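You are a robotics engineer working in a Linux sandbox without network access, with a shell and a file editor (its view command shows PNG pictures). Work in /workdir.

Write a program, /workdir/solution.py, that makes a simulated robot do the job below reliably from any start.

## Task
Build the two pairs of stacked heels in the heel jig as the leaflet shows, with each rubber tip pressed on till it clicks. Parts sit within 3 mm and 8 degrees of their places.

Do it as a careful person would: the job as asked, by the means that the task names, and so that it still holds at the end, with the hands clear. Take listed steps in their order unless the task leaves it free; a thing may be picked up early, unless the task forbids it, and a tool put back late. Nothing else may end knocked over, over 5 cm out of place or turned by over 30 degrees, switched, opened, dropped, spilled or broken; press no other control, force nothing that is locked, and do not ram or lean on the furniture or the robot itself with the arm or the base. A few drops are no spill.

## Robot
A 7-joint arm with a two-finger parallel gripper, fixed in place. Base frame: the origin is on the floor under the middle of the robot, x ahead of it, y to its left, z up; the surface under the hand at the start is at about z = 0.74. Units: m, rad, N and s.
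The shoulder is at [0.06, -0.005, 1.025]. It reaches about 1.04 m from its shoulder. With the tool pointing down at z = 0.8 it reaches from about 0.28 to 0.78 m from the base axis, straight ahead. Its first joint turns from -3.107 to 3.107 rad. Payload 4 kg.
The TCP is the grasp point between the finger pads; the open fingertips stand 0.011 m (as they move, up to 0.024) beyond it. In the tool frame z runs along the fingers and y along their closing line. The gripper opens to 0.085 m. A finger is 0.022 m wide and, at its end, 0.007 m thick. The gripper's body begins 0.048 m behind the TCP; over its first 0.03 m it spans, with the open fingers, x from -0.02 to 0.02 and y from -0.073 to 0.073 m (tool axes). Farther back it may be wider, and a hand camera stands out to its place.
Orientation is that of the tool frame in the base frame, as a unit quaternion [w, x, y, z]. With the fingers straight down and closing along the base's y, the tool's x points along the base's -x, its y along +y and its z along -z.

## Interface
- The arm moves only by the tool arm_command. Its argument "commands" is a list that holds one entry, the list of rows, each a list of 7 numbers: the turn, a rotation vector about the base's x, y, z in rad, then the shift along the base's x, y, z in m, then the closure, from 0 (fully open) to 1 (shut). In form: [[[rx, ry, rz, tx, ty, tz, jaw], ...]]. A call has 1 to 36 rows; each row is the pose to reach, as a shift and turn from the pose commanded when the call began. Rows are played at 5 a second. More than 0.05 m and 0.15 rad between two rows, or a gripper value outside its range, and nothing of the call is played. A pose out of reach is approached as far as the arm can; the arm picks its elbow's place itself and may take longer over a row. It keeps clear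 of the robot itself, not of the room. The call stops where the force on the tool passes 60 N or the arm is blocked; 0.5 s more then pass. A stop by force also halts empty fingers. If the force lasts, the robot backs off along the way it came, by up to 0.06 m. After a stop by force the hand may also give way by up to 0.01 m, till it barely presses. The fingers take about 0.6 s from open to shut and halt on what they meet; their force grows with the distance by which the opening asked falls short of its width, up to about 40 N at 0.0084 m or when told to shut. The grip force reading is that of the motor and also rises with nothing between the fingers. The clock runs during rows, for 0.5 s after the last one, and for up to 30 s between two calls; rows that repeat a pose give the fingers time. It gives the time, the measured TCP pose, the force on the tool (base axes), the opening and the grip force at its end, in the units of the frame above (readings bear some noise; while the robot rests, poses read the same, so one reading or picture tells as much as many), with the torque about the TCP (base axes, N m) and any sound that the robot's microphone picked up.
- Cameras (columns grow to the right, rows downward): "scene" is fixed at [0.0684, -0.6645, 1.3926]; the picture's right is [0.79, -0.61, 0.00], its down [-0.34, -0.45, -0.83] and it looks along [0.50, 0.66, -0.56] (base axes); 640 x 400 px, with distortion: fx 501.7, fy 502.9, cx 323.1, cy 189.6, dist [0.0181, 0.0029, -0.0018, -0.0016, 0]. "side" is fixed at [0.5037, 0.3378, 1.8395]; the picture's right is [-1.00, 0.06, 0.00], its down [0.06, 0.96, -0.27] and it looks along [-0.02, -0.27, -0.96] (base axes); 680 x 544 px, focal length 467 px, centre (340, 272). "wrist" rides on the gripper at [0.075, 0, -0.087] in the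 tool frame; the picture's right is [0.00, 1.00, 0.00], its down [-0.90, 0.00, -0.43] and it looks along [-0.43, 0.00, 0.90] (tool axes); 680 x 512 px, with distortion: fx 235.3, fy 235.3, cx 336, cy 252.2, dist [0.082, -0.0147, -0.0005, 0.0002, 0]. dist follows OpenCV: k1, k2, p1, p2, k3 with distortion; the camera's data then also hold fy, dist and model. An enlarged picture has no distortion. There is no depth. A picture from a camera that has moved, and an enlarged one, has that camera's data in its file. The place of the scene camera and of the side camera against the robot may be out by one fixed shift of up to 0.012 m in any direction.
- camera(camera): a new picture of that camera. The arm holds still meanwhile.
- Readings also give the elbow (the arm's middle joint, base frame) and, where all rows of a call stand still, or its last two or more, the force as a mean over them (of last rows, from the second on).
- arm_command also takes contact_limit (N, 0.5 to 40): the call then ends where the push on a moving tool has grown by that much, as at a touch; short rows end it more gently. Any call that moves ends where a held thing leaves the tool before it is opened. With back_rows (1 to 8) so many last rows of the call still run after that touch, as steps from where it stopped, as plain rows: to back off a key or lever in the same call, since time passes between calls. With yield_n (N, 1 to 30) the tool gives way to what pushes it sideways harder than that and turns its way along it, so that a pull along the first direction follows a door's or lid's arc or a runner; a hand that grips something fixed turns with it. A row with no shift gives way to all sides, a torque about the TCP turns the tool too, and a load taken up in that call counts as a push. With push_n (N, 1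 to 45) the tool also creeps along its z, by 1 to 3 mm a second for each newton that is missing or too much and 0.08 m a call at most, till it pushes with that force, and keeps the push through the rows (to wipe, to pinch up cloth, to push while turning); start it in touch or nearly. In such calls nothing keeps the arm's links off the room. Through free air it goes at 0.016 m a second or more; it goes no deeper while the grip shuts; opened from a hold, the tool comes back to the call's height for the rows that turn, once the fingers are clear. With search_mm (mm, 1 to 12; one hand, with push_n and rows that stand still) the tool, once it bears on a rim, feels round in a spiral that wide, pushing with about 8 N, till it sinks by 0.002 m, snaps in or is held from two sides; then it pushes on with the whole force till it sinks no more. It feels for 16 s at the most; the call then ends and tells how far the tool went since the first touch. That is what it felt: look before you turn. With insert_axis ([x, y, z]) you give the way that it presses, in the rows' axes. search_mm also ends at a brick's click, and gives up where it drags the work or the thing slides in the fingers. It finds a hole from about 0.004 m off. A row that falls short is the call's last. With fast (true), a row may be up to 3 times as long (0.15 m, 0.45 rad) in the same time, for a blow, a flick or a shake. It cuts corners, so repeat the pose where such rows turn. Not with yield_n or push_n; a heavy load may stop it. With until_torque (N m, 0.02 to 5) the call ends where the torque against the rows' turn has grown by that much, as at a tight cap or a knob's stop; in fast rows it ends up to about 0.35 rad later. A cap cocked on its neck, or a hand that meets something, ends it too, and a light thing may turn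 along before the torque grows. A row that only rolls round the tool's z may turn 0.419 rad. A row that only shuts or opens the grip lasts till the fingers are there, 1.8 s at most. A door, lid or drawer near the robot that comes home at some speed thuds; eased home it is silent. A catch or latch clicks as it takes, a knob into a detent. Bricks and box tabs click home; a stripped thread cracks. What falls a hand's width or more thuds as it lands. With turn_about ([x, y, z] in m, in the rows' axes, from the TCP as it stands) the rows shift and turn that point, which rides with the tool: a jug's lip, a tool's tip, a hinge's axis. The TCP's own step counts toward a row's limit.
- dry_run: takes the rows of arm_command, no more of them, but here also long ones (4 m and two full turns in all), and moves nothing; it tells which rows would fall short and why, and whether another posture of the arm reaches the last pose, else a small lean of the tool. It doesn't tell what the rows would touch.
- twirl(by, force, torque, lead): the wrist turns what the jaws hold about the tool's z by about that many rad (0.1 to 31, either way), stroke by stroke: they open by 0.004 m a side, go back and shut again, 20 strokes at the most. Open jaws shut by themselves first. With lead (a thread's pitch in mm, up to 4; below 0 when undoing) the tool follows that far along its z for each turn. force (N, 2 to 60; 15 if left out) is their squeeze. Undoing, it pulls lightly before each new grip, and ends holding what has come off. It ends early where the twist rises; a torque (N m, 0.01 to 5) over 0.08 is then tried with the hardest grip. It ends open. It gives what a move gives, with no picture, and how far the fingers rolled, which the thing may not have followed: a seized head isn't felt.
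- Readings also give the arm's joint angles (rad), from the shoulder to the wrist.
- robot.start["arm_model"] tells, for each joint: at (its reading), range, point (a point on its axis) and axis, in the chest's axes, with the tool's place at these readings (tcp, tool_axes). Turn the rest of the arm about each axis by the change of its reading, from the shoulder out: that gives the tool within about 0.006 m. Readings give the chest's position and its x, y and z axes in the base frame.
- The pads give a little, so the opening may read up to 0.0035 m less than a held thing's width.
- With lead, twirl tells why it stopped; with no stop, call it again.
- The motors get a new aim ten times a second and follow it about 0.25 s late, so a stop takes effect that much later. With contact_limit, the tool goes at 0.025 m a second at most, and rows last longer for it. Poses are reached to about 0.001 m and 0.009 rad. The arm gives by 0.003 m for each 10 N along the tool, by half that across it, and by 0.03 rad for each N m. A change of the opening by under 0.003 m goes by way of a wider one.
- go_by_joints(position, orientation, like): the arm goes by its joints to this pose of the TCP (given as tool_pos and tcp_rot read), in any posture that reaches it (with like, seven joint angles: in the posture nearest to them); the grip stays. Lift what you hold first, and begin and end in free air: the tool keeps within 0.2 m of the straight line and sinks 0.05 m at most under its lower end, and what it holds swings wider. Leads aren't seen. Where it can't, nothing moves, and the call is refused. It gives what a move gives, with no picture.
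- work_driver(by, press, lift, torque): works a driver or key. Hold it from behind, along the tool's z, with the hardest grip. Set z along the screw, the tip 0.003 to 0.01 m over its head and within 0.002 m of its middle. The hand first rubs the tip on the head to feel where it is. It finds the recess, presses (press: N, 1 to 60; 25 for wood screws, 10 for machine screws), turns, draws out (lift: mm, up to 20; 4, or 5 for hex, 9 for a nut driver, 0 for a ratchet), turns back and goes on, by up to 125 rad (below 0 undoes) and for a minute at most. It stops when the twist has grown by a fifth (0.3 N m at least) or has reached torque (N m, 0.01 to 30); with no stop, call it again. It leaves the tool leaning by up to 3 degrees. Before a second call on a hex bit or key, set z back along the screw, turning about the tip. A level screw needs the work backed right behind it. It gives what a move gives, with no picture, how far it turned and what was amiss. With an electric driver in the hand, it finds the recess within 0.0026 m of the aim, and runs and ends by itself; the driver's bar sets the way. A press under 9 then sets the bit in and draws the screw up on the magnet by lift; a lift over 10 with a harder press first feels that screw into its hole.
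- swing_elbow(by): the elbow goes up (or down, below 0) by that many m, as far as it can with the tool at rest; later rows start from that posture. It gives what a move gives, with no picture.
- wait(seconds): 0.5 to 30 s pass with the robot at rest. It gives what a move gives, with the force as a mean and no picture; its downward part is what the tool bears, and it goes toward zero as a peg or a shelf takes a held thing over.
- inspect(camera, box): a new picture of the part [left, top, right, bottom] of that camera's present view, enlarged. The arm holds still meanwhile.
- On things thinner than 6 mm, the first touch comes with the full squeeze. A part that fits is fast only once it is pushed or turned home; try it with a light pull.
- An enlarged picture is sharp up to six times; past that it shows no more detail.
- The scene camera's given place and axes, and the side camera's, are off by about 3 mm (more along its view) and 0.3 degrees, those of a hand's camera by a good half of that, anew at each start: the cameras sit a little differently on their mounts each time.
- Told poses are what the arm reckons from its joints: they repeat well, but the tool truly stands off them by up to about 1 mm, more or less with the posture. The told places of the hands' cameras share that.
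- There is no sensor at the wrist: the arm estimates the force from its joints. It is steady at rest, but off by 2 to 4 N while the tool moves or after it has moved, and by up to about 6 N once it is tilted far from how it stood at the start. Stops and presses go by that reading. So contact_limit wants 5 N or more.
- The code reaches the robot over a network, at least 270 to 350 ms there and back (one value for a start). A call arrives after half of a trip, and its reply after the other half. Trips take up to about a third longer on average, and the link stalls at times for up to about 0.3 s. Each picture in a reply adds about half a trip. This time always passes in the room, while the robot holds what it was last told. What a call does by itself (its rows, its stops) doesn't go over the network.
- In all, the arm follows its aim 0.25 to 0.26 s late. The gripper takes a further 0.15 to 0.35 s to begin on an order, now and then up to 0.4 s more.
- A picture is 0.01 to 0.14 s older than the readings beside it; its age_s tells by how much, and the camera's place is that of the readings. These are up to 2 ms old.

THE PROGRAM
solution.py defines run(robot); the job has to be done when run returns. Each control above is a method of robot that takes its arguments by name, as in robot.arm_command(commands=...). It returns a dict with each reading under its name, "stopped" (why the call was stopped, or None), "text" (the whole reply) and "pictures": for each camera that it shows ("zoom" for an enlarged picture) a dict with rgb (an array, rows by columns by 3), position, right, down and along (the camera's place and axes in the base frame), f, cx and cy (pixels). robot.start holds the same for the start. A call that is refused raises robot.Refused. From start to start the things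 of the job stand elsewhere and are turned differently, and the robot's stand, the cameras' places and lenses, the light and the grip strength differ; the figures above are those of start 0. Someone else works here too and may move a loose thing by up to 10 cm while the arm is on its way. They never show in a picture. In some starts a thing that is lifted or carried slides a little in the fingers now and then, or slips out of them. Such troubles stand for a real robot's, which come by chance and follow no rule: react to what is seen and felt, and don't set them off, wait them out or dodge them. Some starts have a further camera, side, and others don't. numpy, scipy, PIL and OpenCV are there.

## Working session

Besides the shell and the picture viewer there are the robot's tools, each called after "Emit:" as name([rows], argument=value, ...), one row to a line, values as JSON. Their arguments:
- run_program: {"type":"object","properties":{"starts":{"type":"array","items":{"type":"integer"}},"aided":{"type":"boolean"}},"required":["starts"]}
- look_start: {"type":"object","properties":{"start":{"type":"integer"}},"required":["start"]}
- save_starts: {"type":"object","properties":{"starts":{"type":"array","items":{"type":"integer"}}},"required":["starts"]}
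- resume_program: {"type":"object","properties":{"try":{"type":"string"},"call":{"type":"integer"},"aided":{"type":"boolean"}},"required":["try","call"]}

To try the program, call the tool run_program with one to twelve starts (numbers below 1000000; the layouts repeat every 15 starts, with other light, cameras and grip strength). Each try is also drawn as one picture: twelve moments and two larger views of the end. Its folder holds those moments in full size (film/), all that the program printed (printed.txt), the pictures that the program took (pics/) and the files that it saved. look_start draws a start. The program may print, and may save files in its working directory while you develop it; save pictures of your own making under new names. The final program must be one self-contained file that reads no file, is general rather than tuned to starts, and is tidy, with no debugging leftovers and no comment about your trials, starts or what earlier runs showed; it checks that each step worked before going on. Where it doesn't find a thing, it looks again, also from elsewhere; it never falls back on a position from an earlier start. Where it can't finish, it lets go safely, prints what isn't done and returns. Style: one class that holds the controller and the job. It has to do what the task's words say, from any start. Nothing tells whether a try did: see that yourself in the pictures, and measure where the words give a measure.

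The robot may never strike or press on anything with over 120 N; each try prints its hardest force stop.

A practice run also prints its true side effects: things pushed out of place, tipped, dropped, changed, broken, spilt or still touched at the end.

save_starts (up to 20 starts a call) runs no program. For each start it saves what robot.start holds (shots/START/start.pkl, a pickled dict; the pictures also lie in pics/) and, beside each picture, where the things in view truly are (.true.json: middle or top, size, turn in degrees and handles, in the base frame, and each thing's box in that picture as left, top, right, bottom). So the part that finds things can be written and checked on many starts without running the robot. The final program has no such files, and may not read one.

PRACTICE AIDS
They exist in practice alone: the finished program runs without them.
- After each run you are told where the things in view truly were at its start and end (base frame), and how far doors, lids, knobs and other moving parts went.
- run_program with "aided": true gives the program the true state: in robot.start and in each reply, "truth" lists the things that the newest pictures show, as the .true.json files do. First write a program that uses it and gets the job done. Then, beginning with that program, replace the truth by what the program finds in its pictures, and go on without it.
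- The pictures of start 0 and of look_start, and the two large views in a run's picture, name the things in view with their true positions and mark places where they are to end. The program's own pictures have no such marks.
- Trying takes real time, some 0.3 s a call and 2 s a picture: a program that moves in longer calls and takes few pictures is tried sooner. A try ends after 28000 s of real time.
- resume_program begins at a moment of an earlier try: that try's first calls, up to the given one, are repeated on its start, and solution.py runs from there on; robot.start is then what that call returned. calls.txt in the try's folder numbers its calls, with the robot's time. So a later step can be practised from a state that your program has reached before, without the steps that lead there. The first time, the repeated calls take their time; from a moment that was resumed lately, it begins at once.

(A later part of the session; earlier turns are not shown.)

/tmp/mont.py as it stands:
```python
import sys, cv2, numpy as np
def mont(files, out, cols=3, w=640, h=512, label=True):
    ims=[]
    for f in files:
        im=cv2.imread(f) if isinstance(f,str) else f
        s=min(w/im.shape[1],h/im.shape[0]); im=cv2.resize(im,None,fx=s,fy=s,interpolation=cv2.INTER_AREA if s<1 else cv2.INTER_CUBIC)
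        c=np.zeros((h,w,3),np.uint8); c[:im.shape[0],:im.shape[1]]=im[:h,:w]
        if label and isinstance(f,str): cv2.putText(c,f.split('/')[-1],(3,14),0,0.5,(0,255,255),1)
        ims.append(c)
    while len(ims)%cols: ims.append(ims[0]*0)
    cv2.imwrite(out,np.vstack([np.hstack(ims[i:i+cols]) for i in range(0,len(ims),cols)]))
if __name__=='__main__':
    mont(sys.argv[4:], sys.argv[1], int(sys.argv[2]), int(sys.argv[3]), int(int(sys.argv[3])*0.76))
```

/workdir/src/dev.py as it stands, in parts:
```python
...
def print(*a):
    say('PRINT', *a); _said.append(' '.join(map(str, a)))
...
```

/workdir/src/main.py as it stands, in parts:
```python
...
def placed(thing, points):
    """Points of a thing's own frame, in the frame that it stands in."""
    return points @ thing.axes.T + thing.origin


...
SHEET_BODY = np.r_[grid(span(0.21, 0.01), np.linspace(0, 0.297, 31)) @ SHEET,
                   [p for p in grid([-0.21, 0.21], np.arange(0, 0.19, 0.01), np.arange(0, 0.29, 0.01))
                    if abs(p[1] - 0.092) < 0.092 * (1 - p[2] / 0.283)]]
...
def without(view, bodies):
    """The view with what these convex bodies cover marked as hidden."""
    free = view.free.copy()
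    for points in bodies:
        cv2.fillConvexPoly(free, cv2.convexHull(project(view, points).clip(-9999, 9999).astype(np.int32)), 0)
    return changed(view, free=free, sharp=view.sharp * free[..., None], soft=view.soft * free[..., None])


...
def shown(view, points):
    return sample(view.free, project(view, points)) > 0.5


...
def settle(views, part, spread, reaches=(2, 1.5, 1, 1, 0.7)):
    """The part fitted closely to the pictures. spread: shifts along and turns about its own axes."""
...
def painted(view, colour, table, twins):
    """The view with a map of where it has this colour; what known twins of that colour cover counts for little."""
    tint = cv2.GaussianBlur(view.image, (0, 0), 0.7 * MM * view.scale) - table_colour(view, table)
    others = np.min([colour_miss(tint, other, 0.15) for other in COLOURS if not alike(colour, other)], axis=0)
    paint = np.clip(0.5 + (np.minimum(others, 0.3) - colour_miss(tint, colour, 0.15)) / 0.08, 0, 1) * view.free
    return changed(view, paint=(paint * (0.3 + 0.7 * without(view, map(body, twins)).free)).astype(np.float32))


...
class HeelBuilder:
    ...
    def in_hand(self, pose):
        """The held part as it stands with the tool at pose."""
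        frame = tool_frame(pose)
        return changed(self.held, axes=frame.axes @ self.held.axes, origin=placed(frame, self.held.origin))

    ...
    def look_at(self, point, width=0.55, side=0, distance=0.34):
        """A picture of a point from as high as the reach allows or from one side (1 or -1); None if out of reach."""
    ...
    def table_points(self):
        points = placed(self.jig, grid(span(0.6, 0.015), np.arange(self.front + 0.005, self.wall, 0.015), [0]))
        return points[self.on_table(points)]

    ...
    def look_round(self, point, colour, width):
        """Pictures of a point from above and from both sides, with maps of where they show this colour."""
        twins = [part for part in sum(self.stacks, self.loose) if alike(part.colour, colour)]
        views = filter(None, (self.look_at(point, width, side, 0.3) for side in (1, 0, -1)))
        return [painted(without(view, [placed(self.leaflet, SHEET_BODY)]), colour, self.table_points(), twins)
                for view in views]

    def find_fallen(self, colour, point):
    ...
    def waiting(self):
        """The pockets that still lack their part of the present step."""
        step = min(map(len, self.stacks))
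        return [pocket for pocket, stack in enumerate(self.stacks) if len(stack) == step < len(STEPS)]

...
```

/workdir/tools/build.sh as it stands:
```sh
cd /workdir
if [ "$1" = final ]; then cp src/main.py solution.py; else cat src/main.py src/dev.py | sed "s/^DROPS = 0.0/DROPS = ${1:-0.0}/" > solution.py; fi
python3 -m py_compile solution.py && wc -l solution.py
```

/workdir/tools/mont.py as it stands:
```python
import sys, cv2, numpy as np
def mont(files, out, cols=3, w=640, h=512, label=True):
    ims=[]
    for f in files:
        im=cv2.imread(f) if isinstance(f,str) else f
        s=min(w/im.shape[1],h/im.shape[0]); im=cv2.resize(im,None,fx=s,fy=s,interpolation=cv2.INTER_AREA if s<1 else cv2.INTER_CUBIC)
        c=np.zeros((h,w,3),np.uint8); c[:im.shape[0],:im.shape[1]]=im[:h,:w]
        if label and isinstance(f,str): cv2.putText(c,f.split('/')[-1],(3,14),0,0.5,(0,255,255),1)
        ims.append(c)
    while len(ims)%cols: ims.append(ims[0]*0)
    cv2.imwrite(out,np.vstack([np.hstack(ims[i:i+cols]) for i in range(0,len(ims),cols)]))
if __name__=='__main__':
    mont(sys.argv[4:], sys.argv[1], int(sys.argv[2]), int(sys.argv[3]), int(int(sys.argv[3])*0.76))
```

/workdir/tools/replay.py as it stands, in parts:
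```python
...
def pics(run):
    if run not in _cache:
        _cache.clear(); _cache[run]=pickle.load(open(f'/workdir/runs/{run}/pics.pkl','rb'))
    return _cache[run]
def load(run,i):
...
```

Emit:
run_program(starts=[43,200,201,202,203,204,205,206,207,208,209,210])

```text
start 43: the program ran to its end; ended at 576 s after 283 calls; force stops 0; side effects: none; picture: runs/019_start43/film.png
truly, at the start (base frame, m): red heel core middle [0.555, 0.209, 0.767], turned -88.0 degrees; cream heel lift middle [0.505, 0.005, 0.744], turned -69.0 degrees; brown heel lift middle [0.437, -0.072, 0.744], turned -161.0 degrees; red heel core middle [0.666, -0.483, 0.767], turned -90.0 degrees; cream heel lift middle [0.462, -0.302, 0.744], turned 96.0 degrees; brown heel lift middle [0.631, 0.381, 0.744], turned -100.0 degrees; black heel core middle [0.545, -0.388, 0.767], turned -8.0 degrees; orange heel lift middle [0.426, 0.295, 0.744], turned 163.0 degrees; grey heel lift middle [0.715, -0.34, 0.744], turned 129.0 degrees; black heel core middle [0.503, 0.131, 0.767], turned 80.0 degrees; orange heel lift middle [0.438, -0.504, 0.744], turned -61.0 degrees; grey heel lift middle [0.625, 0.265, 0.744], turned -88.0 degrees; rubber heel tip middle [0.42, 0.106, 0.744], turned -105.0 degrees; rubber heel tip middle [0.401, 0.039, 0.744], turned -9.0 degrees; rubber heel tip middle [0.414, -0.23, 0.744], turned 171.0 degrees; rubber heel tip middle [0.484, -0.177, 0.744], turned 27.0 degrees
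truly, at the end (base frame, m): red heel core middle [0.58, 0.086, 0.779], turned -90.0 degrees; cream heel lift middle [0.582, 0.086, 0.788], turned -90.0 degrees; brown heel lift middle [0.582, 0.002, 0.797], turned -90.0 degrees; red heel core middle [0.58, 0.002, 0.779], turned -90.0 degrees; cream heel lift middle [0.582, 0.002, 0.788], turned -90.0 degrees; brown heel lift middle [0.582, 0.087, 0.797], turned -90.0 degrees; black heel core middle [0.58, -0.166, 0.779], turned -90.0 degrees; orange heel lift middle [0.581, -0.082, 0.788], turned -90.0 degrees; grey heel lift middle [0.582, -0.166, 0.797], turned -90.0 degrees; black heel core middle [0.58, -0.082, 0.779], turned -90.0 degrees; orange heel lift middle [0.582, -0.167, 0.788], turned -89.0 degrees; grey heel lift middle [0.582, -0.081, 0.797], turned -90.0 degrees; rubber heel tip middle [0.582, 0.086, 0.807], turned -90.0 degrees; rubber heel tip middle [0.582, 0.002, 0.807], turned -90.0 degrees; rubber heel tip middle [0.582, -0.082, 0.807], turned -90.0 degrees; rubber heel tip middle [0.583, -0.166, 0.807], turned -90.0 degrees
stacks [4, 4, 4, 4] drops 0 said 1 All four heels are built, and each tip has clicked

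start 200: the program ran to its end; ended at 523 s after 263 calls; force stops 0; side effects: none; picture: runs/019_start200/film.png
truly, at the start (base frame, m): red heel core middle [0.591, 0.222, 0.767], turned 97.0 degrees; cream heel lift middle [0.389, 0.15, 0.744], turned 60.0 degrees; brown heel lift middle [0.559, -0.38, 0.744], turned -32.0 degrees; red heel core middle [0.564, -0.518, 0.767], turned 45.0 degrees; cream heel lift middle [0.399, -0.293, 0.744], turned 132.0 degrees; brown heel lift middle [0.483, 0.296, 0.744], turned -115.0 degrees; black heel core middle [0.507, -0.28, 0.767], turned -156.0 degrees; orange heel lift middle [0.385, 0.245, 0.744], turned -172.0 degrees; grey heel lift middle [0.474, -0.431, 0.744], turned -125.0 degrees; black heel core middle [0.499, 0.382, 0.767], turned 174.0 degrees; orange heel lift middle [0.399, -0.497, 0.744], turned -177.0 degrees; grey heel lift middle [0.416, 0.075, 0.744], turned -86.0 degrees; rubber heel tip middle [0.614, 0.352, 0.744], turned -54.0 degrees; rubber heel tip middle [0.328, -0.21, 0.744], turned -77.0 degrees; rubber heel tip middle [0.44, -0.082, 0.744], turned 35.0 degrees; rubber heel tip middle [0.427, -0.199, 0.744], turned -114.0 degrees
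truly, at the end (base frame, m): red heel core middle [0.53, 0.086, 0.779], turned -91.0 degrees; cream heel lift middle [0.532, 0.087, 0.788], turned -91.0 degrees; brown heel lift middle [0.531, 0.002, 0.797], turned -90.0 degrees; red heel core middle [0.53, 0.002, 0.779], turned -90.0 degrees; cream heel lift middle [0.531, 0.002, 0.788], turned -90.0 degrees; brown heel lift middle [0.533, 0.087, 0.797], turned -91.0 degrees; black heel core middle [0.53, -0.166, 0.779], turned -90.0 degrees; orange heel lift middle [0.531, -0.081, 0.788], turned -90.0 degrees; grey heel lift middle [0.532, -0.166, 0.797], turned -90.0 degrees; black heel core middle [0.53, -0.082, 0.779], turned -90.0 degrees; orange heel lift middle [0.532, -0.165, 0.788], turned -90.0 degrees; grey heel lift middle [0.531, -0.082, 0.797], turned -89.0 degrees; rubber heel tip middle [0.532, 0.086, 0.807], turned -91.0 degrees; rubber heel tip middle [0.532, 0.002, 0.807], turned -90.0 degrees; rubber heel tip middle [0.532, -0.082, 0.807], turned -90.0 degrees; rubber heel tip middle [0.532, -0.166, 0.807], turned -90.0 degrees
stacks [4, 4, 4, 4] drops 0 said 1 All four heels are built, and each tip has clicked

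start 201: the program ran to its end; ended at 569 s after 270 calls; force stops 0; side effects: none; picture: runs/019_start201/film.png
truly, at the start (base frame, m): red heel core middle [0.423, 0.126, 0.767], turned -131.0 degrees; cream heel lift middle [0.504, 0.362, 0.744], turned 80.0 degrees; brown heel lift middle [0.52, -0.44, 0.744], turned 139.0 degrees; red heel core middle [0.629, -0.4, 0.767], turned 160.0 degrees; cream heel lift middle [0.437, -0.38, 0.744], turned -119.0 degrees; brown heel lift middle [0.72, 0.276, 0.744], turned 175.0 degrees; black heel core middle [0.435, -0.504, 0.767], turned -20.0 degrees; orange heel lift middle [0.612, 0.278, 0.744], turned 32.0 degrees; grey heel lift middle [0.477, -0.205, 0.744], turned -154.0 degrees; black heel core middle [0.43, 0.34, 0.767], turned -2.0 degrees; orange heel lift middle [0.537, -0.291, 0.744], turned -117.0 degrees; grey heel lift middle [0.637, 0.393, 0.744], turned -78.0 degrees; rubber heel tip middle [0.515, 0.197, 0.744], turned -111.0 degrees; rubber heel tip middle [0.424, -0.12, 0.744], turned 101.0 degrees; rubber heel tip middle [0.409, 0.036, 0.744], turned 111.0 degrees; rubber heel tip middle [0.495, -0.11, 0.744], turned -1.0 degrees
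truly, at the end (base frame, m): red heel core middle [0.58, 0.086, 0.779], turned -90.0 degrees; cream heel lift middle [0.582, 0.086, 0.788], turned -90.0 degrees; brown heel lift middle [0.582, 0.002, 0.797], turned -90.0 degrees; red heel core middle [0.58, 0.002, 0.779], turned -90.0 degrees; cream heel lift middle [0.582, 0.002, 0.788], turned -90.0 degrees; brown heel lift middle [0.582, 0.086, 0.797], turned -90.0 degrees; black heel core middle [0.58, -0.166, 0.779], turned -90.0 degrees; orange heel lift middle [0.581, -0.082, 0.788], turned -90.0 degrees; grey heel lift middle [0.582, -0.165, 0.797], turned -90.0 degrees; black heel core middle [0.58, -0.082, 0.779], turned -90.0 degrees; orange heel lift middle [0.582, -0.166, 0.788], turned -90.0 degrees; grey heel lift middle [0.582, -0.082, 0.797], turned -90.0 degrees; rubber heel tip middle [0.582, 0.086, 0.807], turned -90.0 degrees; rubber heel tip middle [0.583, -0.166, 0.807], turned -90.0 degrees; rubber heel tip middle [0.582, 0.002, 0.807], turned -90.0 degrees; rubber heel tip middle [0.582, -0.082, 0.807], turned -90.0 degrees
stacks [4, 4, 4, 4] drops 0 said 2 All four heels are built, and each tip has clicked

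start 202: the program ran to its end; ended at 602 s after 301 calls; force stops 0; side effects: none; picture: runs/019_start202/film.png
truly, at the start (base frame, m): red heel core middle [0.642, 0.363, 0.767], turned -83.0 degrees; cream heel lift middle [0.466, 0.54, 0.744], turned 62.0 degrees; brown heel lift middle [0.539, -0.254, 0.744], turned -111.0 degrees; red heel core middle [0.744, -0.281, 0.767], turned -36.0 degrees; cream heel lift middle [0.624, -0.189, 0.744], turned 167.0 degrees; brown heel lift middle [0.499, 0.392, 0.744], turned 55.0 degrees; black heel core middle [0.571, -0.108, 0.767], turned -88.0 degrees; orange heel lift middle [0.747, 0.44, 0.744], turned 39.0 degrees; grey heel lift middle [0.541, -0.365, 0.744], turned -63.0 degrees; black heel core middle [0.611, 0.448, 0.767], turned 148.0 degrees; orange heel lift middle [0.493, -0.028, 0.744], turned -36.0 degrees; grey heel lift middle [0.446, 0.265, 0.744], turned 1.0 degrees; rubber heel tip middle [0.444, 0.143, 0.744], turned 112.0 degrees; rubber heel tip middle [0.747, -0.178, 0.744], turned -22.0 degrees; rubber heel tip middle [0.535, 0.2, 0.744], turned 27.0 degrees; rubber heel tip middle [0.533, 0.088, 0.744], turned 86.0 degrees
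truly, at the end (base frame, m): red heel core middle [0.63, 0.236, 0.779], turned -90.0 degrees; cream heel lift middle [0.631, 0.237, 0.788], turned -90.0 degrees; brown heel lift middle [0.632, 0.153, 0.797], turned -90.0 degrees; red heel core middle [0.63, 0.152, 0.779], turned -90.0 degrees; cream heel lift middle [0.632, 0.152, 0.788], turned -90.0 degrees; brown heel lift middle [0.632, 0.237, 0.797], turned -90.0 degrees; black heel core middle [0.63, -0.016, 0.779], turned -90.0 degrees; orange heel lift middle [0.631, 0.068, 0.788], turned -90.0 degrees; grey heel lift middle [0.631, -0.015, 0.797], turned -90.0 degrees; black heel core middle [0.63, 0.068, 0.779], turned -90.0 degrees; orange heel lift middle [0.632, -0.016, 0.788], turned -90.0 degrees; grey heel lift middle [0.632, 0.069, 0.797], turned -90.0 degrees; rubber heel tip middle [0.633, 0.152, 0.807], turned -90.0 degrees; rubber heel tip middle [0.632, -0.016, 0.807], turned -90.0 degrees; rubber heel tip middle [0.632, 0.236, 0.807], turned -90.0 degrees; rubber heel tip middle [0.632, 0.068, 0.807], turned -90.0 degrees
stacks [4, 4, 4, 4] drops 0 said 2 All four heels are built, and each tip has clicked

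start 203: the program ran to its end; ended at 584 s after 284 calls; force stops 0; side effects: none; picture: runs/019_start203/film.png
truly, at the start (base frame, m): red heel core middle [0.556, 0.169, 0.767], turned 90.0 degrees; cream heel lift middle [0.665, 0.32, 0.744], turned -50.0 degrees; brown heel lift middle [0.56, -0.387, 0.744], turned -1.0 degrees; red heel core middle [0.571, -0.481, 0.767], turned -32.0 degrees; cream heel lift middle [0.671, -0.46, 0.744], turned 4.0 degrees; brown heel lift middle [0.48, 0.151, 0.744], turned -82.0 degrees; black heel core middle [0.664, -0.332, 0.767], turned 27.0 degrees; orange heel lift middle [0.616, 0.24, 0.744], turned -11.0 degrees; grey heel lift middle [0.433, -0.355, 0.744], turned -176.0 degrees; black heel core middle [0.695, 0.221, 0.767], turned -21.0 degrees; orange heel lift middle [0.44, -0.283, 0.744], turned -96.0 degrees; grey heel lift middle [0.52, 0.273, 0.744], turned -132.0 degrees; rubber heel tip middle [0.445, 0.063, 0.744], turned -109.0 degrees; rubber heel tip middle [0.466, -0.498, 0.744], turned -124.0 degrees; rubber heel tip middle [0.415, -0.075, 0.744], turned 125.0 degrees; rubber heel tip middle [0.482, -0.147, 0.744], turned -171.0 degrees
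truly, at the end (base frame, m): red heel core middle [0.58, 0.036, 0.779], turned -90.0 degrees; cream heel lift middle [0.582, 0.036, 0.788], turned -91.0 degrees; brown heel lift middle [0.582, -0.048, 0.797], turned -89.0 degrees; red heel core middle [0.58, -0.048, 0.779], turned -89.0 degrees; cream heel lift middle [0.582, -0.048, 0.788], turned -89.0 degrees; brown heel lift middle [0.583, 0.037, 0.797], turned -90.0 degrees; black heel core middle [0.581, -0.216, 0.779], turned -90.0 degrees; orange heel lift middle [0.581, -0.131, 0.788], turned -89.0 degrees; grey heel lift middle [0.583, -0.216, 0.797], turned -90.0 degrees; black heel core middle [0.58, -0.132, 0.779], turned -90.0 degrees; orange heel lift middle [0.583, -0.216, 0.788], turned -90.0 degrees; grey heel lift middle [0.582, -0.131, 0.797], turned -90.0 degrees; rubber heel tip middle [0.583, 0.037, 0.807], turned -90.0 degrees; rubber heel tip middle [0.583, -0.216, 0.807], turned -90.0 degrees; rubber heel tip middle [0.582, -0.048, 0.807], turned -89.0 degrees; rubber heel tip middle [0.583, -0.132, 0.807], turned -89.0 degrees
stacks [4, 4, 4, 4] drops 0 said 1 All four heels are built, and each tip has clicked

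start 204: the program ran to its end; ended at 653 s after 312 calls; force stops 0; side effects: none; picture: runs/019_start204/film.png
truly, at the start (base frame, m): red heel core middle [0.582, 0.513, 0.767], turned -87.0 degrees; cream heel lift middle [0.743, 0.46, 0.744], turned -110.0 degrees; brown heel lift middle [0.584, -0.361, 0.744], turned -142.0 degrees; red heel core middle [0.604, -0.196, 0.767], turned -122.0 degrees; cream heel lift middle [0.428, -0.324, 0.744], turned -41.0 degrees; brown heel lift middle [0.649, 0.312, 0.744], turned -111.0 degrees; black heel core middle [0.739, -0.259, 0.767], turned -63.0 degrees; orange heel lift middle [0.47, 0.264, 0.744], turned -5.0 degrees; grey heel lift middle [0.471, -0.152, 0.744], turned -109.0 degrees; black heel core middle [0.47, 0.149, 0.767], turned 99.0 degrees; orange heel lift middle [0.464, -0.049, 0.744], turned -46.0 degrees; grey heel lift middle [0.499, 0.502, 0.744], turned 1.0 degrees; rubber heel tip middle [0.455, 0.028, 0.744], turned -102.0 degrees; rubber heel tip middle [0.547, -0.077, 0.744], turned 5.0 degrees; rubber heel tip middle [0.558, 0.371, 0.744], turned -96.0 degrees; rubber heel tip middle [0.552, 0.203, 0.744], turned -77.0 degrees
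truly, at the end (base frame, m): red heel core middle [0.63, 0.187, 0.779], turned -90.0 degrees; cream heel lift middle [0.632, 0.186, 0.788], turned -90.0 degrees; brown heel lift middle [0.632, 0.103, 0.797], turned -90.0 degrees; red heel core middle [0.63, 0.102, 0.779], turned -90.0 degrees; cream heel lift middle [0.632, 0.102, 0.788], turned -90.0 degrees; brown heel lift middle [0.632, 0.187, 0.797], turned -90.0 degrees; black heel core middle [0.63, -0.066, 0.779], turned -90.0 degrees; orange heel lift middle [0.631, 0.018, 0.788], turned -90.0 degrees; grey heel lift middle [0.632, -0.065, 0.797], turned -90.0 degrees; black heel core middle [0.63, 0.019, 0.779], turned -90.0 degrees; orange heel lift middle [0.632, -0.065, 0.788], turned -90.0 degrees; grey heel lift middle [0.632, 0.019, 0.797], turned -90.0 degrees; rubber heel tip middle [0.632, 0.019, 0.807], turned -90.0 degrees; rubber heel tip middle [0.633, -0.066, 0.807], turned -90.0 degrees; rubber heel tip middle [0.632, 0.187, 0.807], turned -90.0 degrees; rubber heel tip middle [0.633, 0.102, 0.807], turned -91.0 degrees
stacks [4, 4, 4, 4] drops 0 said 2 All four heels are built, and each tip has clicked

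start 205: the program ran to its end; ended at 584 s after 282 calls; force stops 0; side effects: none; picture: runs/019_start205/film.png
truly, at the start (base frame, m): red heel core middle [0.63, 0.346, 0.767], turned 81.0 degrees; cream heel lift middle [0.782, 0.31, 0.744], turned -105.0 degrees; brown heel lift middle [0.696, -0.399, 0.744], turned 128.0 degrees; red heel core middle [0.45, -0.195, 0.767], turned -9.0 degrees; cream heel lift middle [0.452, -0.306, 0.744], turned -64.0 degrees; brown heel lift middle [0.56, 0.163, 0.744], turned -175.0 degrees; black heel core middle [0.711, -0.25, 0.767], turned 5.0 degrees; orange heel lift middle [0.484, 0.163, 0.744], turned -114.0 degrees; grey heel lift middle [0.529, -0.113, 0.744], turned 39.0 degrees; black heel core middle [0.579, 0.242, 0.767], turned -160.0 degrees; orange heel lift middle [0.562, -0.32, 0.744], turned -49.0 degrees; grey heel lift middle [0.504, 0.345, 0.744], turned -21.0 degrees; rubber heel tip middle [0.542, 0.425, 0.744], turned 178.0 degrees; rubber heel tip middle [0.459, 0.074, 0.744], turned 30.0 degrees; rubber heel tip middle [0.473, 0.254, 0.744], turned 101.0 degrees; rubber heel tip middle [0.506, -0.024, 0.744], turned 22.0 degrees
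truly, at the end (base frame, m): red heel core middle [0.63, 0.136, 0.779], turned -90.0 degrees; cream heel lift middle [0.632, 0.136, 0.788], turned -90.0 degrees; brown heel lift middle [0.633, 0.052, 0.797], turned -90.0 degrees; red heel core middle [0.63, 0.052, 0.779], turned -90.0 degrees; cream heel lift middle [0.632, 0.052, 0.788], turned -90.0 degrees; brown heel lift middle [0.632, 0.136, 0.797], turned -90.0 degrees; black heel core middle [0.631, -0.116, 0.779], turned -90.0 degrees; orange heel lift middle [0.632, -0.031, 0.788], turned -90.0 degrees; grey heel lift middle [0.633, -0.115, 0.797], turned -90.0 degrees; black heel core middle [0.63, -0.032, 0.779], turned -90.0 degrees; orange heel lift middle [0.633, -0.116, 0.788], turned -90.0 degrees; grey heel lift middle [0.632, -0.032, 0.797], turned -90.0 degrees; rubber heel tip middle [0.633, -0.116, 0.807], turned -90.0 degrees; rubber heel tip middle [0.633, 0.052, 0.807], turned -90.0 degrees; rubber heel tip middle [0.632, 0.136, 0.807], turned -90.0 degrees; rubber heel tip middle [0.633, -0.032, 0.807], turned -90.0 degrees
stacks [4, 4, 4, 4] drops 0 said 1 All four heels are built, and each tip has clicked

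start 206: the program ran to its end; ended at 638 s after 304 calls; force stops 0; side effects: none; picture: runs/019_start206/film.png
truly, at the start (base frame, m): red heel core middle [0.654, 0.329, 0.767], turned 83.0 degrees; cream heel lift middle [0.555, 0.266, 0.744], turned -95.0 degrees; brown heel lift middle [0.528, -0.141, 0.744], turned 54.0 degrees; red heel core middle [0.736, -0.366, 0.767], turned -27.0 degrees; cream heel lift middle [0.633, -0.334, 0.744], turned 28.0 degrees; brown heel lift middle [0.619, 0.477, 0.744], turned -76.0 degrees; black heel core middle [0.634, -0.435, 0.767], turned -70.0 degrees; orange heel lift middle [0.493, 0.41, 0.744], turned 141.0 degrees; grey heel lift middle [0.793, -0.237, 0.744], turned 114.0 degrees; black heel core middle [0.572, 0.343, 0.767], turned 90.0 degrees; orange heel lift middle [0.514, -0.037, 0.744], turned 1.0 degrees; grey heel lift middle [0.765, 0.339, 0.744], turned 114.0 degrees; rubber heel tip middle [0.485, 0.222, 0.744], turned -113.0 degrees; rubber heel tip middle [0.502, -0.267, 0.744], turned -28.0 degrees; rubber heel tip middle [0.469, 0.11, 0.744], turned -30.0 degrees; rubber heel tip middle [0.589, -0.249, 0.744], turned -173.0 degrees
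truly, at the end (base frame, m): red heel core middle [0.63, 0.136, 0.779], turned -90.0 degrees; cream heel lift middle [0.632, 0.136, 0.788], turned -90.0 degrees; brown heel lift middle [0.632, 0.052, 0.797], turned -90.0 degrees; red heel core middle [0.63, 0.052, 0.779], turned -90.0 degrees; cream heel lift middle [0.632, 0.052, 0.788], turned -90.0 degrees; brown heel lift middle [0.632, 0.136, 0.797], turned -90.0 degrees; black heel core middle [0.63, -0.116, 0.779], turned -90.0 degrees; orange heel lift middle [0.632, -0.116, 0.788], turned -91.0 degrees; grey heel lift middle [0.632, -0.116, 0.797], turned -90.0 degrees; black heel core middle [0.63, -0.032, 0.779], turned -90.0 degrees; orange heel lift middle [0.632, -0.032, 0.788], turned -90.0 degrees; grey heel lift middle [0.632, -0.032, 0.797], turned -90.0 degrees; rubber heel tip middle [0.632, 0.052, 0.807], turned -90.0 degrees; rubber heel tip middle [0.632, -0.032, 0.807], turned -90.0 degrees; rubber heel tip middle [0.632, 0.136, 0.807], turned -90.0 degrees; rubber heel tip middle [0.633, -0.116, 0.807], turned -90.0 degrees
stacks [4, 4, 4, 4] drops 0 said 1 All four heels are built, and each tip has clicked

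start 207: the program ran to its end; ended at 580 s after 283 calls; force stops 0; side effects: none; picture: runs/019_start207/film.png
truly, at the start (base frame, m): red heel core middle [0.726, 0.297, 0.767], turned -85.0 degrees; cream heel lift middle [0.492, 0.463, 0.744], turned -73.0 degrees; brown heel lift middle [0.456, -0.318, 0.744], turned 179.0 degrees; red heel core middle [0.607, -0.245, 0.767], turned 91.0 degrees; cream heel lift middle [0.699, -0.308, 0.744], turned -139.0 degrees; brown heel lift middle [0.447, -0.089, 0.744], turned -101.0 degrees; black heel core middle [0.561, -0.408, 0.767], turned -57.0 degrees; orange heel lift middle [0.449, 0.228, 0.744], turned -33.0 degrees; grey heel lift middle [0.581, -0.325, 0.744], turned 63.0 degrees; black heel core middle [0.449, 0.321, 0.767], turned 93.0 degrees; orange heel lift middle [0.47, -0.179, 0.744], turned 171.0 degrees; grey heel lift middle [0.523, 0.318, 0.744], turned -100.0 degrees; rubber heel tip middle [0.577, 0.245, 0.744], turned -52.0 degrees; rubber heel tip middle [0.407, -0.005, 0.744], turned -9.0 degrees; rubber heel tip middle [0.46, 0.116, 0.744], turned -139.0 degrees; rubber heel tip middle [0.49, 0.032, 0.744], turned -134.0 degrees
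truly, at the end (base frame, m): red heel core middle [0.58, 0.136, 0.779], turned -89.0 degrees; cream heel lift middle [0.582, 0.136, 0.788], turned -89.0 degrees; brown heel lift middle [0.582, 0.137, 0.797], turned -90.0 degrees; red heel core middle [0.58, 0.052, 0.779], turned -90.0 degrees; cream heel lift middle [0.582, 0.053, 0.788], turned -90.0 degrees; brown heel lift middle [0.582, 0.053, 0.797], turned -90.0 degrees; black heel core middle [0.58, -0.116, 0.779], turned -90.0 degrees; orange heel lift middle [0.582, -0.032, 0.788], turned -90.0 degrees; grey heel lift middle [0.583, -0.115, 0.797], turned -90.0 degrees; black heel core middle [0.58, -0.032, 0.779], turned -90.0 degrees; orange heel lift middle [0.582, -0.115, 0.788], turned -90.0 degrees; grey heel lift middle [0.582, -0.031, 0.797], turned -89.0 degrees; rubber heel tip middle [0.583, -0.116, 0.807], turned -90.0 degrees; rubber heel tip middle [0.582, -0.032, 0.807], turned -90.0 degrees; rubber heel tip middle [0.582, 0.136, 0.807], turned -90.0 degrees; rubber heel tip middle [0.582, 0.052, 0.807], turned -90.0 degrees
stacks [4, 4, 4, 4] drops 0 said 1 All four heels are built, and each tip has clicked

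start 208: the program ran to its end; ended at 576 s after 284 calls; force stops 0; side effects: none; picture: runs/019_start208/film.png
truly, at the start (base frame, m): red heel core middle [0.555, 0.21, 0.767], turned -88.0 degrees; cream heel lift middle [0.505, 0.005, 0.744], turned -69.0 degrees; brown heel lift middle [0.437, -0.072, 0.744], turned -161.0 degrees; red heel core middle [0.666, -0.483, 0.767], turned -90.0 degrees; cream heel lift middle [0.462, -0.301, 0.744], turned 96.0 degrees; brown heel lift middle [0.631, 0.381, 0.744], turned -100.0 degrees; black heel core middle [0.545, -0.387, 0.767], turned -8.0 degrees; orange heel lift middle [0.426, 0.295, 0.744], turned 163.0 degrees; grey heel lift middle [0.715, -0.34, 0.744], turned 129.0 degrees; black heel core middle [0.503, 0.131, 0.767], turned 80.0 degrees; orange heel lift middle [0.438, -0.503, 0.744], turned -61.0 degrees; grey heel lift middle [0.625, 0.266, 0.744], turned -88.0 degrees; rubber heel tip middle [0.42, 0.106, 0.744], turned -105.0 degrees; rubber heel tip middle [0.401, 0.039, 0.744], turned -9.0 degrees; rubber heel tip middle [0.414, -0.23, 0.744], turned 171.0 degrees; rubber heel tip middle [0.484, -0.177, 0.744], turned 27.0 degrees
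truly, at the end (base frame, m): red heel core middle [0.58, 0.086, 0.779], turned -90.0 degrees; cream heel lift middle [0.582, 0.086, 0.788], turned -90.0 degrees; brown heel lift middle [0.582, 0.003, 0.797], turned -89.0 degrees; red heel core middle [0.58, 0.003, 0.779], turned -90.0 degrees; cream heel lift middle [0.582, 0.003, 0.788], turned -90.0 degrees; brown heel lift middle [0.582, 0.087, 0.797], turned -90.0 degrees; black heel core middle [0.58, -0.166, 0.779], turned -90.0 degrees; orange heel lift middle [0.582, -0.082, 0.788], turned -90.0 degrees; grey heel lift middle [0.582, -0.166, 0.797], turned -90.0 degrees; black heel core middle [0.58, -0.082, 0.779], turned -90.0 degrees; orange heel lift middle [0.582, -0.165, 0.788], turned -90.0 degrees; grey heel lift middle [0.582, -0.082, 0.797], turned -90.0 degrees; rubber heel tip middle [0.582, 0.086, 0.807], turned -90.0 degrees; rubber heel tip middle [0.583, 0.003, 0.807], turned -90.0 degrees; rubber heel tip middle [0.583, -0.082, 0.807], turned -90.0 degrees; rubber heel tip middle [0.582, -0.166, 0.807], turned -90.0 degrees
stacks [4, 4, 4, 4] drops 0 said 1 All four heels are built, and each tip has clicked

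start 209: the program ran to its end; ended at 570 s after 277 calls; force stops 0; side effects: none; picture: runs/019_start209/film.png
truly, at the start (base frame, m): red heel core middle [0.43, 0.19, 0.767], turned 47.0 degrees; cream heel lift middle [0.496, 0.283, 0.744], turned 90.0 degrees; brown heel lift middle [0.615, -0.277, 0.744], turned -162.0 degrees; red heel core middle [0.476, -0.242, 0.767], turned 28.0 degrees; cream heel lift middle [0.43, -0.364, 0.744], turned 40.0 degrees; brown heel lift middle [0.523, 0.196, 0.744], turned -143.0 degrees; black heel core middle [0.518, -0.347, 0.767], turned 166.0 degrees; orange heel lift middle [0.466, 0.066, 0.744], turned 109.0 degrees; grey heel lift middle [0.396, -0.1, 0.744], turned 136.0 degrees; black heel core middle [0.427, 0.394, 0.767], turned -139.0 degrees; orange heel lift middle [0.72, -0.306, 0.744], turned -112.0 degrees; grey heel lift middle [0.623, 0.173, 0.744], turned -47.0 degrees; rubber heel tip middle [0.624, 0.282, 0.744], turned -88.0 degrees; rubber heel tip middle [0.477, -0.147, 0.744], turned 156.0 degrees; rubber heel tip middle [0.478, -0.036, 0.744], turned -11.0 degrees; rubber heel tip middle [0.396, -0.019, 0.744], turned -154.0 degrees
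truly, at the end (base frame, m): red heel core middle [0.58, 0.087, 0.779], turned -90.0 degrees; cream heel lift middle [0.582, 0.087, 0.788], turned -90.0 degrees; brown heel lift middle [0.582, 0.002, 0.797], turned -90.0 degrees; red heel core middle [0.58, 0.002, 0.779], turned -90.0 degrees; cream heel lift middle [0.582, 0.003, 0.788], turned -90.0 degrees; brown heel lift middle [0.582, 0.087, 0.797], turned -90.0 degrees; black heel core middle [0.58, -0.166, 0.779], turned -90.0 degrees; orange heel lift middle [0.581, -0.082, 0.788], turned -90.0 degrees; grey heel lift middle [0.582, -0.082, 0.797], turned -89.0 degrees; black heel core middle [0.58, -0.082, 0.779], turned -90.0 degrees; orange heel lift middle [0.581, -0.166, 0.788], turned -90.0 degrees; grey heel lift middle [0.582, -0.166, 0.797], turned -90.0 degrees; rubber heel tip middle [0.582, 0.087, 0.807], turned -90.0 degrees; rubber heel tip middle [0.583, -0.166, 0.807], turned -90.0 degrees; rubber heel tip middle [0.583, 0.002, 0.807], turned -90.0 degrees; rubber heel tip middle [0.582, -0.082, 0.807], turned -89.0 degrees
stacks [4, 4, 4, 4] drops 0 said 1 All four heels are built, and each tip has clicked

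start 210: the program ran to its end; ended at 569 s after 282 calls; force stops 0; side effects: none; picture: runs/019_start210/film.png
truly, at the start (base frame, m): red heel core middle [0.483, 0.289, 0.767], turned 153.0 degrees; cream heel lift middle [0.499, 0.2, 0.744], turned -90.0 degrees; brown heel lift middle [0.479, 0.017, 0.744], turned -33.0 degrees; red heel core middle [0.782, -0.341, 0.767], turned 163.0 degrees; cream heel lift middle [0.451, -0.068, 0.744], turned -25.0 degrees; brown heel lift middle [0.543, 0.104, 0.744], turned -150.0 degrees; black heel core middle [0.597, -0.264, 0.767], turned -99.0 degrees; orange heel lift middle [0.468, 0.11, 0.744], turned -175.0 degrees; grey heel lift middle [0.505, -0.312, 0.744], turned 74.0 degrees; black heel core middle [0.583, 0.467, 0.767], turned -87.0 degrees; orange heel lift middle [0.5, -0.156, 0.744], turned 127.0 degrees; grey heel lift middle [0.718, 0.283, 0.744], turned 43.0 degrees; rubber heel tip middle [0.626, 0.345, 0.744], turned -130.0 degrees; rubber heel tip middle [0.554, -0.384, 0.744], turned -14.0 degrees; rubber heel tip middle [0.491, 0.43, 0.744], turned 2.0 degrees; rubber heel tip middle [0.563, 0.001, 0.744], turned 35.0 degrees
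truly, at the end (base frame, m): red heel core middle [0.63, 0.136, 0.779], turned -90.0 degrees; cream heel lift middle [0.631, 0.137, 0.788], turned -90.0 degrees; brown heel lift middle [0.632, 0.052, 0.797], turned -90.0 degrees; red heel core middle [0.63, 0.052, 0.779], turned -90.0 degrees; cream heel lift middle [0.632, 0.052, 0.788], turned -90.0 degrees; brown heel lift middle [0.632, 0.136, 0.797], turned -90.0 degrees; black heel core middle [0.63, -0.116, 0.779], turned -90.0 degrees; orange heel lift middle [0.632, -0.032, 0.788], turned -90.0 degrees; grey heel lift middle [0.632, -0.116, 0.797], turned -90.0 degrees; black heel core middle [0.63, -0.032, 0.779], turned -90.0 degrees; orange heel lift middle [0.632, -0.116, 0.788], turned -90.0 degrees; grey heel lift middle [0.632, -0.032, 0.797], turned -91.0 degrees; rubber heel tip middle [0.633, 0.136, 0.807], turned -90.0 degrees; rubber heel tip middle [0.632, -0.116, 0.807], turned -90.0 degrees; rubber heel tip middle [0.633, 0.052, 0.807], turned -90.0 degrees; rubber heel tip middle [0.632, -0.032, 0.807], turned -90.0 degrees
stacks [4, 4, 4, 4] drops 0 said 1 All four heels are built, and each tip has clicked
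```

```bash
cd /workdir && grep -H "PRINT" runs/019_*/log.txt | grep -v "All four" | cut -c1-150; for r in runs/019_*; do echo "$r $(grep -m1 '<< find_jig' $r/log.txt | grep -o 'sc 0\.[0-9]*' | tail -1) first $(grep -m1 rims $r/log.txt | awk '{print $NF}') cal $(grep -B1 '<< calibrate' $r/log.txt | head -1 | awk '{print $NF}') $(grep '<< survey' $r/log.txt | cut -c12-90) minscan $(grep -A16 '<< survey' $r/log.txt | grep -o 'sc 0\.[0-9]*' | sort | head -1) inserts $(grep -c '>> check_hold' $r/log.txt)"; done
cat > tools/margins.py <<'E'
import sys, glob; sys.path[:0]=['/workdir/tools']
from replay import *
for f in sorted(glob.glob(f'/workdir/runs/{sys.argv[1]}_*/pics.pkl'))[int(sys.argv[2])::2]:
    run=f.split('/')[-2]; P=pics(run); H=[];S=[];L=[];D=[];R=[]
    for i,e in enumerate(P):
        w=e['where']
        if w[-1]=='insert':
            b,v,im,_=load(run,i); part=b.in_hand(b.pose)
            k=settle([v.whole],part,[0.003,0.001,0.001,0.01,0.05,0.03],(1.5,1,1,0.7)); H.append((round(k.share,2),part.colour))
        elif w[-1]=='fit':
            b,v,im,_=load(run,i)
            seat=min((b.seat(p) for p in b.waiting()),key=lambda s:np.linalg.norm(s.origin-b.lost.origin))
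            s=settle([v],seat,[0.002,0.002,0,0,0,0.05]); S.append((round(s.score,2),seat.colour)); D.append(round(1000*np.linalg.norm(s.origin-seat.origin),1))
        elif 'last_look' in w:
            b,v,im,_=load(run,i)
            for st in b.stacks:
                s=settle([v],st[-1],[0.002,0.002,0,0,0,0.05]); L.append((round(s.score,2),round(1000*np.linalg.norm(s.origin-st[-1].origin),1)))
    f=lambda X:' '.join(f'{a}:{b}' for a,b in X)
    print(run,'hold',f(sorted(H)[:2]),'| seated',f(sorted(S)[:2]),'off',max(D),'| last',min(a for a,_ in L),max(a for _,a in L),flush=True)
E
(OMP_NUM_THREADS=1 python3 tools/margins.py 019 0 > /tmp/m0.txt 2>&1 & OMP_NUM_THREADS=1 python3 tools/margins.py 019 1 > /tmp/m1.txt 2>&1; wait); cat /tmp/m0.txt /tmp/m1.txt
```

```text
runs/019_start201/log.txt:PRINT Setback: the black core is not where it was
runs/019_start202/log.txt:PRINT Setback: the black core is not where it was
runs/019_start204/log.txt:PRINT Setback: the grey lift slipped out of the fingers
runs/019_start200 sc 0.36 first 0.91 cal 0.94 pu 9.7 front -0.22799999999999987 wall 0.20200000000000007 n 16 minscan sc 0.74 inserts 16
runs/019_start201 sc 0.28 first 0.82 cal 0.98 pu 10.0 front -0.22799999999999987 wall 0.20100000000000007 n 16 minscan sc 0.74 inserts 16
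runs/019_start202 sc 0.31 first 0.96 cal 1.0 pu 9.4 front -0.22799999999999987 wall 0.20100000000000007 n 16 minscan sc 0.81 inserts 16
runs/019_start203 sc 0.37 first 0.99 cal 0.93 pu 8.4 front -0.22699999999999987 wall 0.20200000000000007 n 16 minscan sc 0.76 inserts 16
runs/019_start204 sc 0.29 first 0.91 cal 0.95 pu 9.6 front -0.22799999999999987 wall 0.20100000000000007 n 16 minscan sc 0.81 inserts 16
runs/019_start205 sc 0.29 first 0.96 cal 0.91 pu 10.5 front -0.22799999999999987 wall 0.20100000000000007 n 16 minscan sc 0.75 inserts 16
runs/019_start206 sc 0.30 first 0.99 cal 0.94 pu 9.3 front -0.22799999999999987 wall 0.20100000000000007 n 16 minscan sc 0.73 inserts 16
runs/019_start207 sc 0.34 first 0.97 cal 0.97 pu 10.4 front -0.22799999999999987 wall 0.20100000000000007 n 16 minscan sc 0.58 inserts 16
runs/019_start208 sc 0.26 first 0.82 cal 0.92 pu 9.7 front -0.22799999999999987 wall 0.20100000000000007 n 16 minscan sc 0.70 inserts 16
runs/019_start209 sc 0.25 first 0.83 cal 0.82 pu 11.3 front -0.22799999999999987 wall 0.20100000000000007 n 16 minscan sc 0.79 inserts 16
runs/019_start210 sc 0.30 first 0.99 cal 0.92 pu 9.9 front -0.22699999999999987 wall 0.20200000000000007 n 16 minscan sc 0.76 inserts 16
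runs/019_start43 sc 0.31 first 0.95 cal 0.89 pu 10.3 front -0.22799999999999987 wall 0.20100000000000007 n 16 minscan sc 0.73 inserts 16
019_start200 hold 0.49:rubber 0.82:rubber | seated 0.7:grey 0.71:cream off 1.3 | last 0.85 0.6
019_start202 hold 0.83:rubber 0.83:rubber | seated 0.65:orange 0.68:cream off 0.6 | last 0.88 0.6
019_start204 hold 0.78:black 0.79:rubber | seated 0.68:orange 0.71:cream off 0.8 | last 0.86 1.0
019_start206 hold 0.81:rubber 0.83:rubber | seated 0.72:cream 0.74:cream off 1.3 | last 0.87 0.4
019_start208 hold 0.58:black 0.78:rubber | seated 0.66:orange 0.67:orange off 0.9 | last 0.85 0.7
019_start210 hold 0.81:black 0.81:red | seated 0.69:grey 0.7:cream off 1.3 | last 0.88 0.5
019_start201 hold 0.74:black 0.81:brown | seated 0.67:orange 0.68:orange off 1.1 | last 0.82 0.8
019_start203 hold 0.81:rubber 0.82:black | seated 0.66:orange 0.67:orange off 1.4 | last 0.87 1.1
019_start205 hold 0.79:rubber 0.83:rubber | seated 0.67:orange 0.7:grey off 1.1 | last 0.83 0.5
019_start207 hold 0.75:black 0.79:rubber | seated 0.66:cream 0.69:black off 1.2 | last 0.86 0.4
019_start209 hold 0.79:rubber 0.81:red | seated 0.7:orange 0.73:cream off 1.1 | last 0.83 0.6
019_start43 hold 0.78:black 0.82:rubber | seated 0.66:orange 0.71:cream off 1.4 | last 0.83 0.6
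```

```bash
cd /workdir && python3 - <<'E'
s=open('src/main.py').read()
old='''        views = filter(None, (self.look_at(point, width, side, 0.3) for side in (1, 0, -1)))
        return [painted(without(view, [placed(self.leaflet, SHEET_BODY)]), colour, self.table_points(), twins)
                for view in views]
'''
new='''        views = filter(None, (self.look_at(point, width, side, 0.3) for side in (1, 0, -1)))
        views, table = [without(view, [placed(self.leaflet, SHEET_BODY)]) for view in views], self.table_points()
        return [painted(view, colour, table, twins) for view in views if shown(view, table).any()]
'''
assert old in s
open('src/main.py','w').write(s.replace(old,new))
E
cp src/main.py src/main_v8.py; awk 'length>120' src/main.py; sh tools/build.sh final; cmp solution.py src/main.py && echo same; python3 -m pyflakes solution.py 2>&1 | head; python3 -c "import ast;ast.parse(open('solution.py').read())"; grep -n "open(\|pickle\|truth\|import " solution.py; grep -n "#" solution.py | cut -c1-150; md5sum solution.py
```

```text
1230 solution.py
same
python3.13: No module named pyflakes
7:from collections import Counter
8:from contextlib import suppress
9:from itertools import islice
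10:from types import SimpleNamespace as Record
12:import cv2
13:import numpy as np
14:from scipy import ndimage
15:from scipy.spatial.transform import Rotation
22:OVERLOOK = np.array([0.46, 0.0, 1.1])   # a place for the hand that is higher than all on the table
25:LEAN_LIMITS = (-0.8, 1.35)   # of the hand close over the table; below 0 the camera goes down
29:# ---------------------------------------------------------------- geometry
114:# ---------------------------------------------------------------- the things of the job
153:# The leaflet's steps, with the colours for the pockets from left to right.
157:# Red, green and blue, as shares of the table's.
162:# The jig's frame lies on the table under its middle, with y toward the leaflet.
169:# The leaflet's frame lies on the table under the middle of its lower edge. It leans back.
225:# ---------------------------------------------------------------- pictures
331:# ---------------------------------------------------------------- finding parts
480:# ---------------------------------------------------------------- finding the jig and the table
532:# ---------------------------------------------------------------- the controller and the job
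551:        self.front = self.wall = None   # the table's two long edges, as y in the jig's frame
554:        self.held = None                # in the tool's frame
555:        self.lost = None                # the part that is to be looked for, at the place where it was last known
556:        self.setbacks = 0               # since the last part was fitted
558:    # ------------------------------------------------------------ moving
618:    # ------------------------------------------------------------ keeping clear
729:    # ------------------------------------------------------------ looking
919:    # ------------------------------------------------------------ picking up
1036:    # ------------------------------------------------------------ putting down
1150:    # ------------------------------------------------------------ the job
bcfeb3c5ce29a0efa21fa4d3ab7ca2e9  solution.py
```

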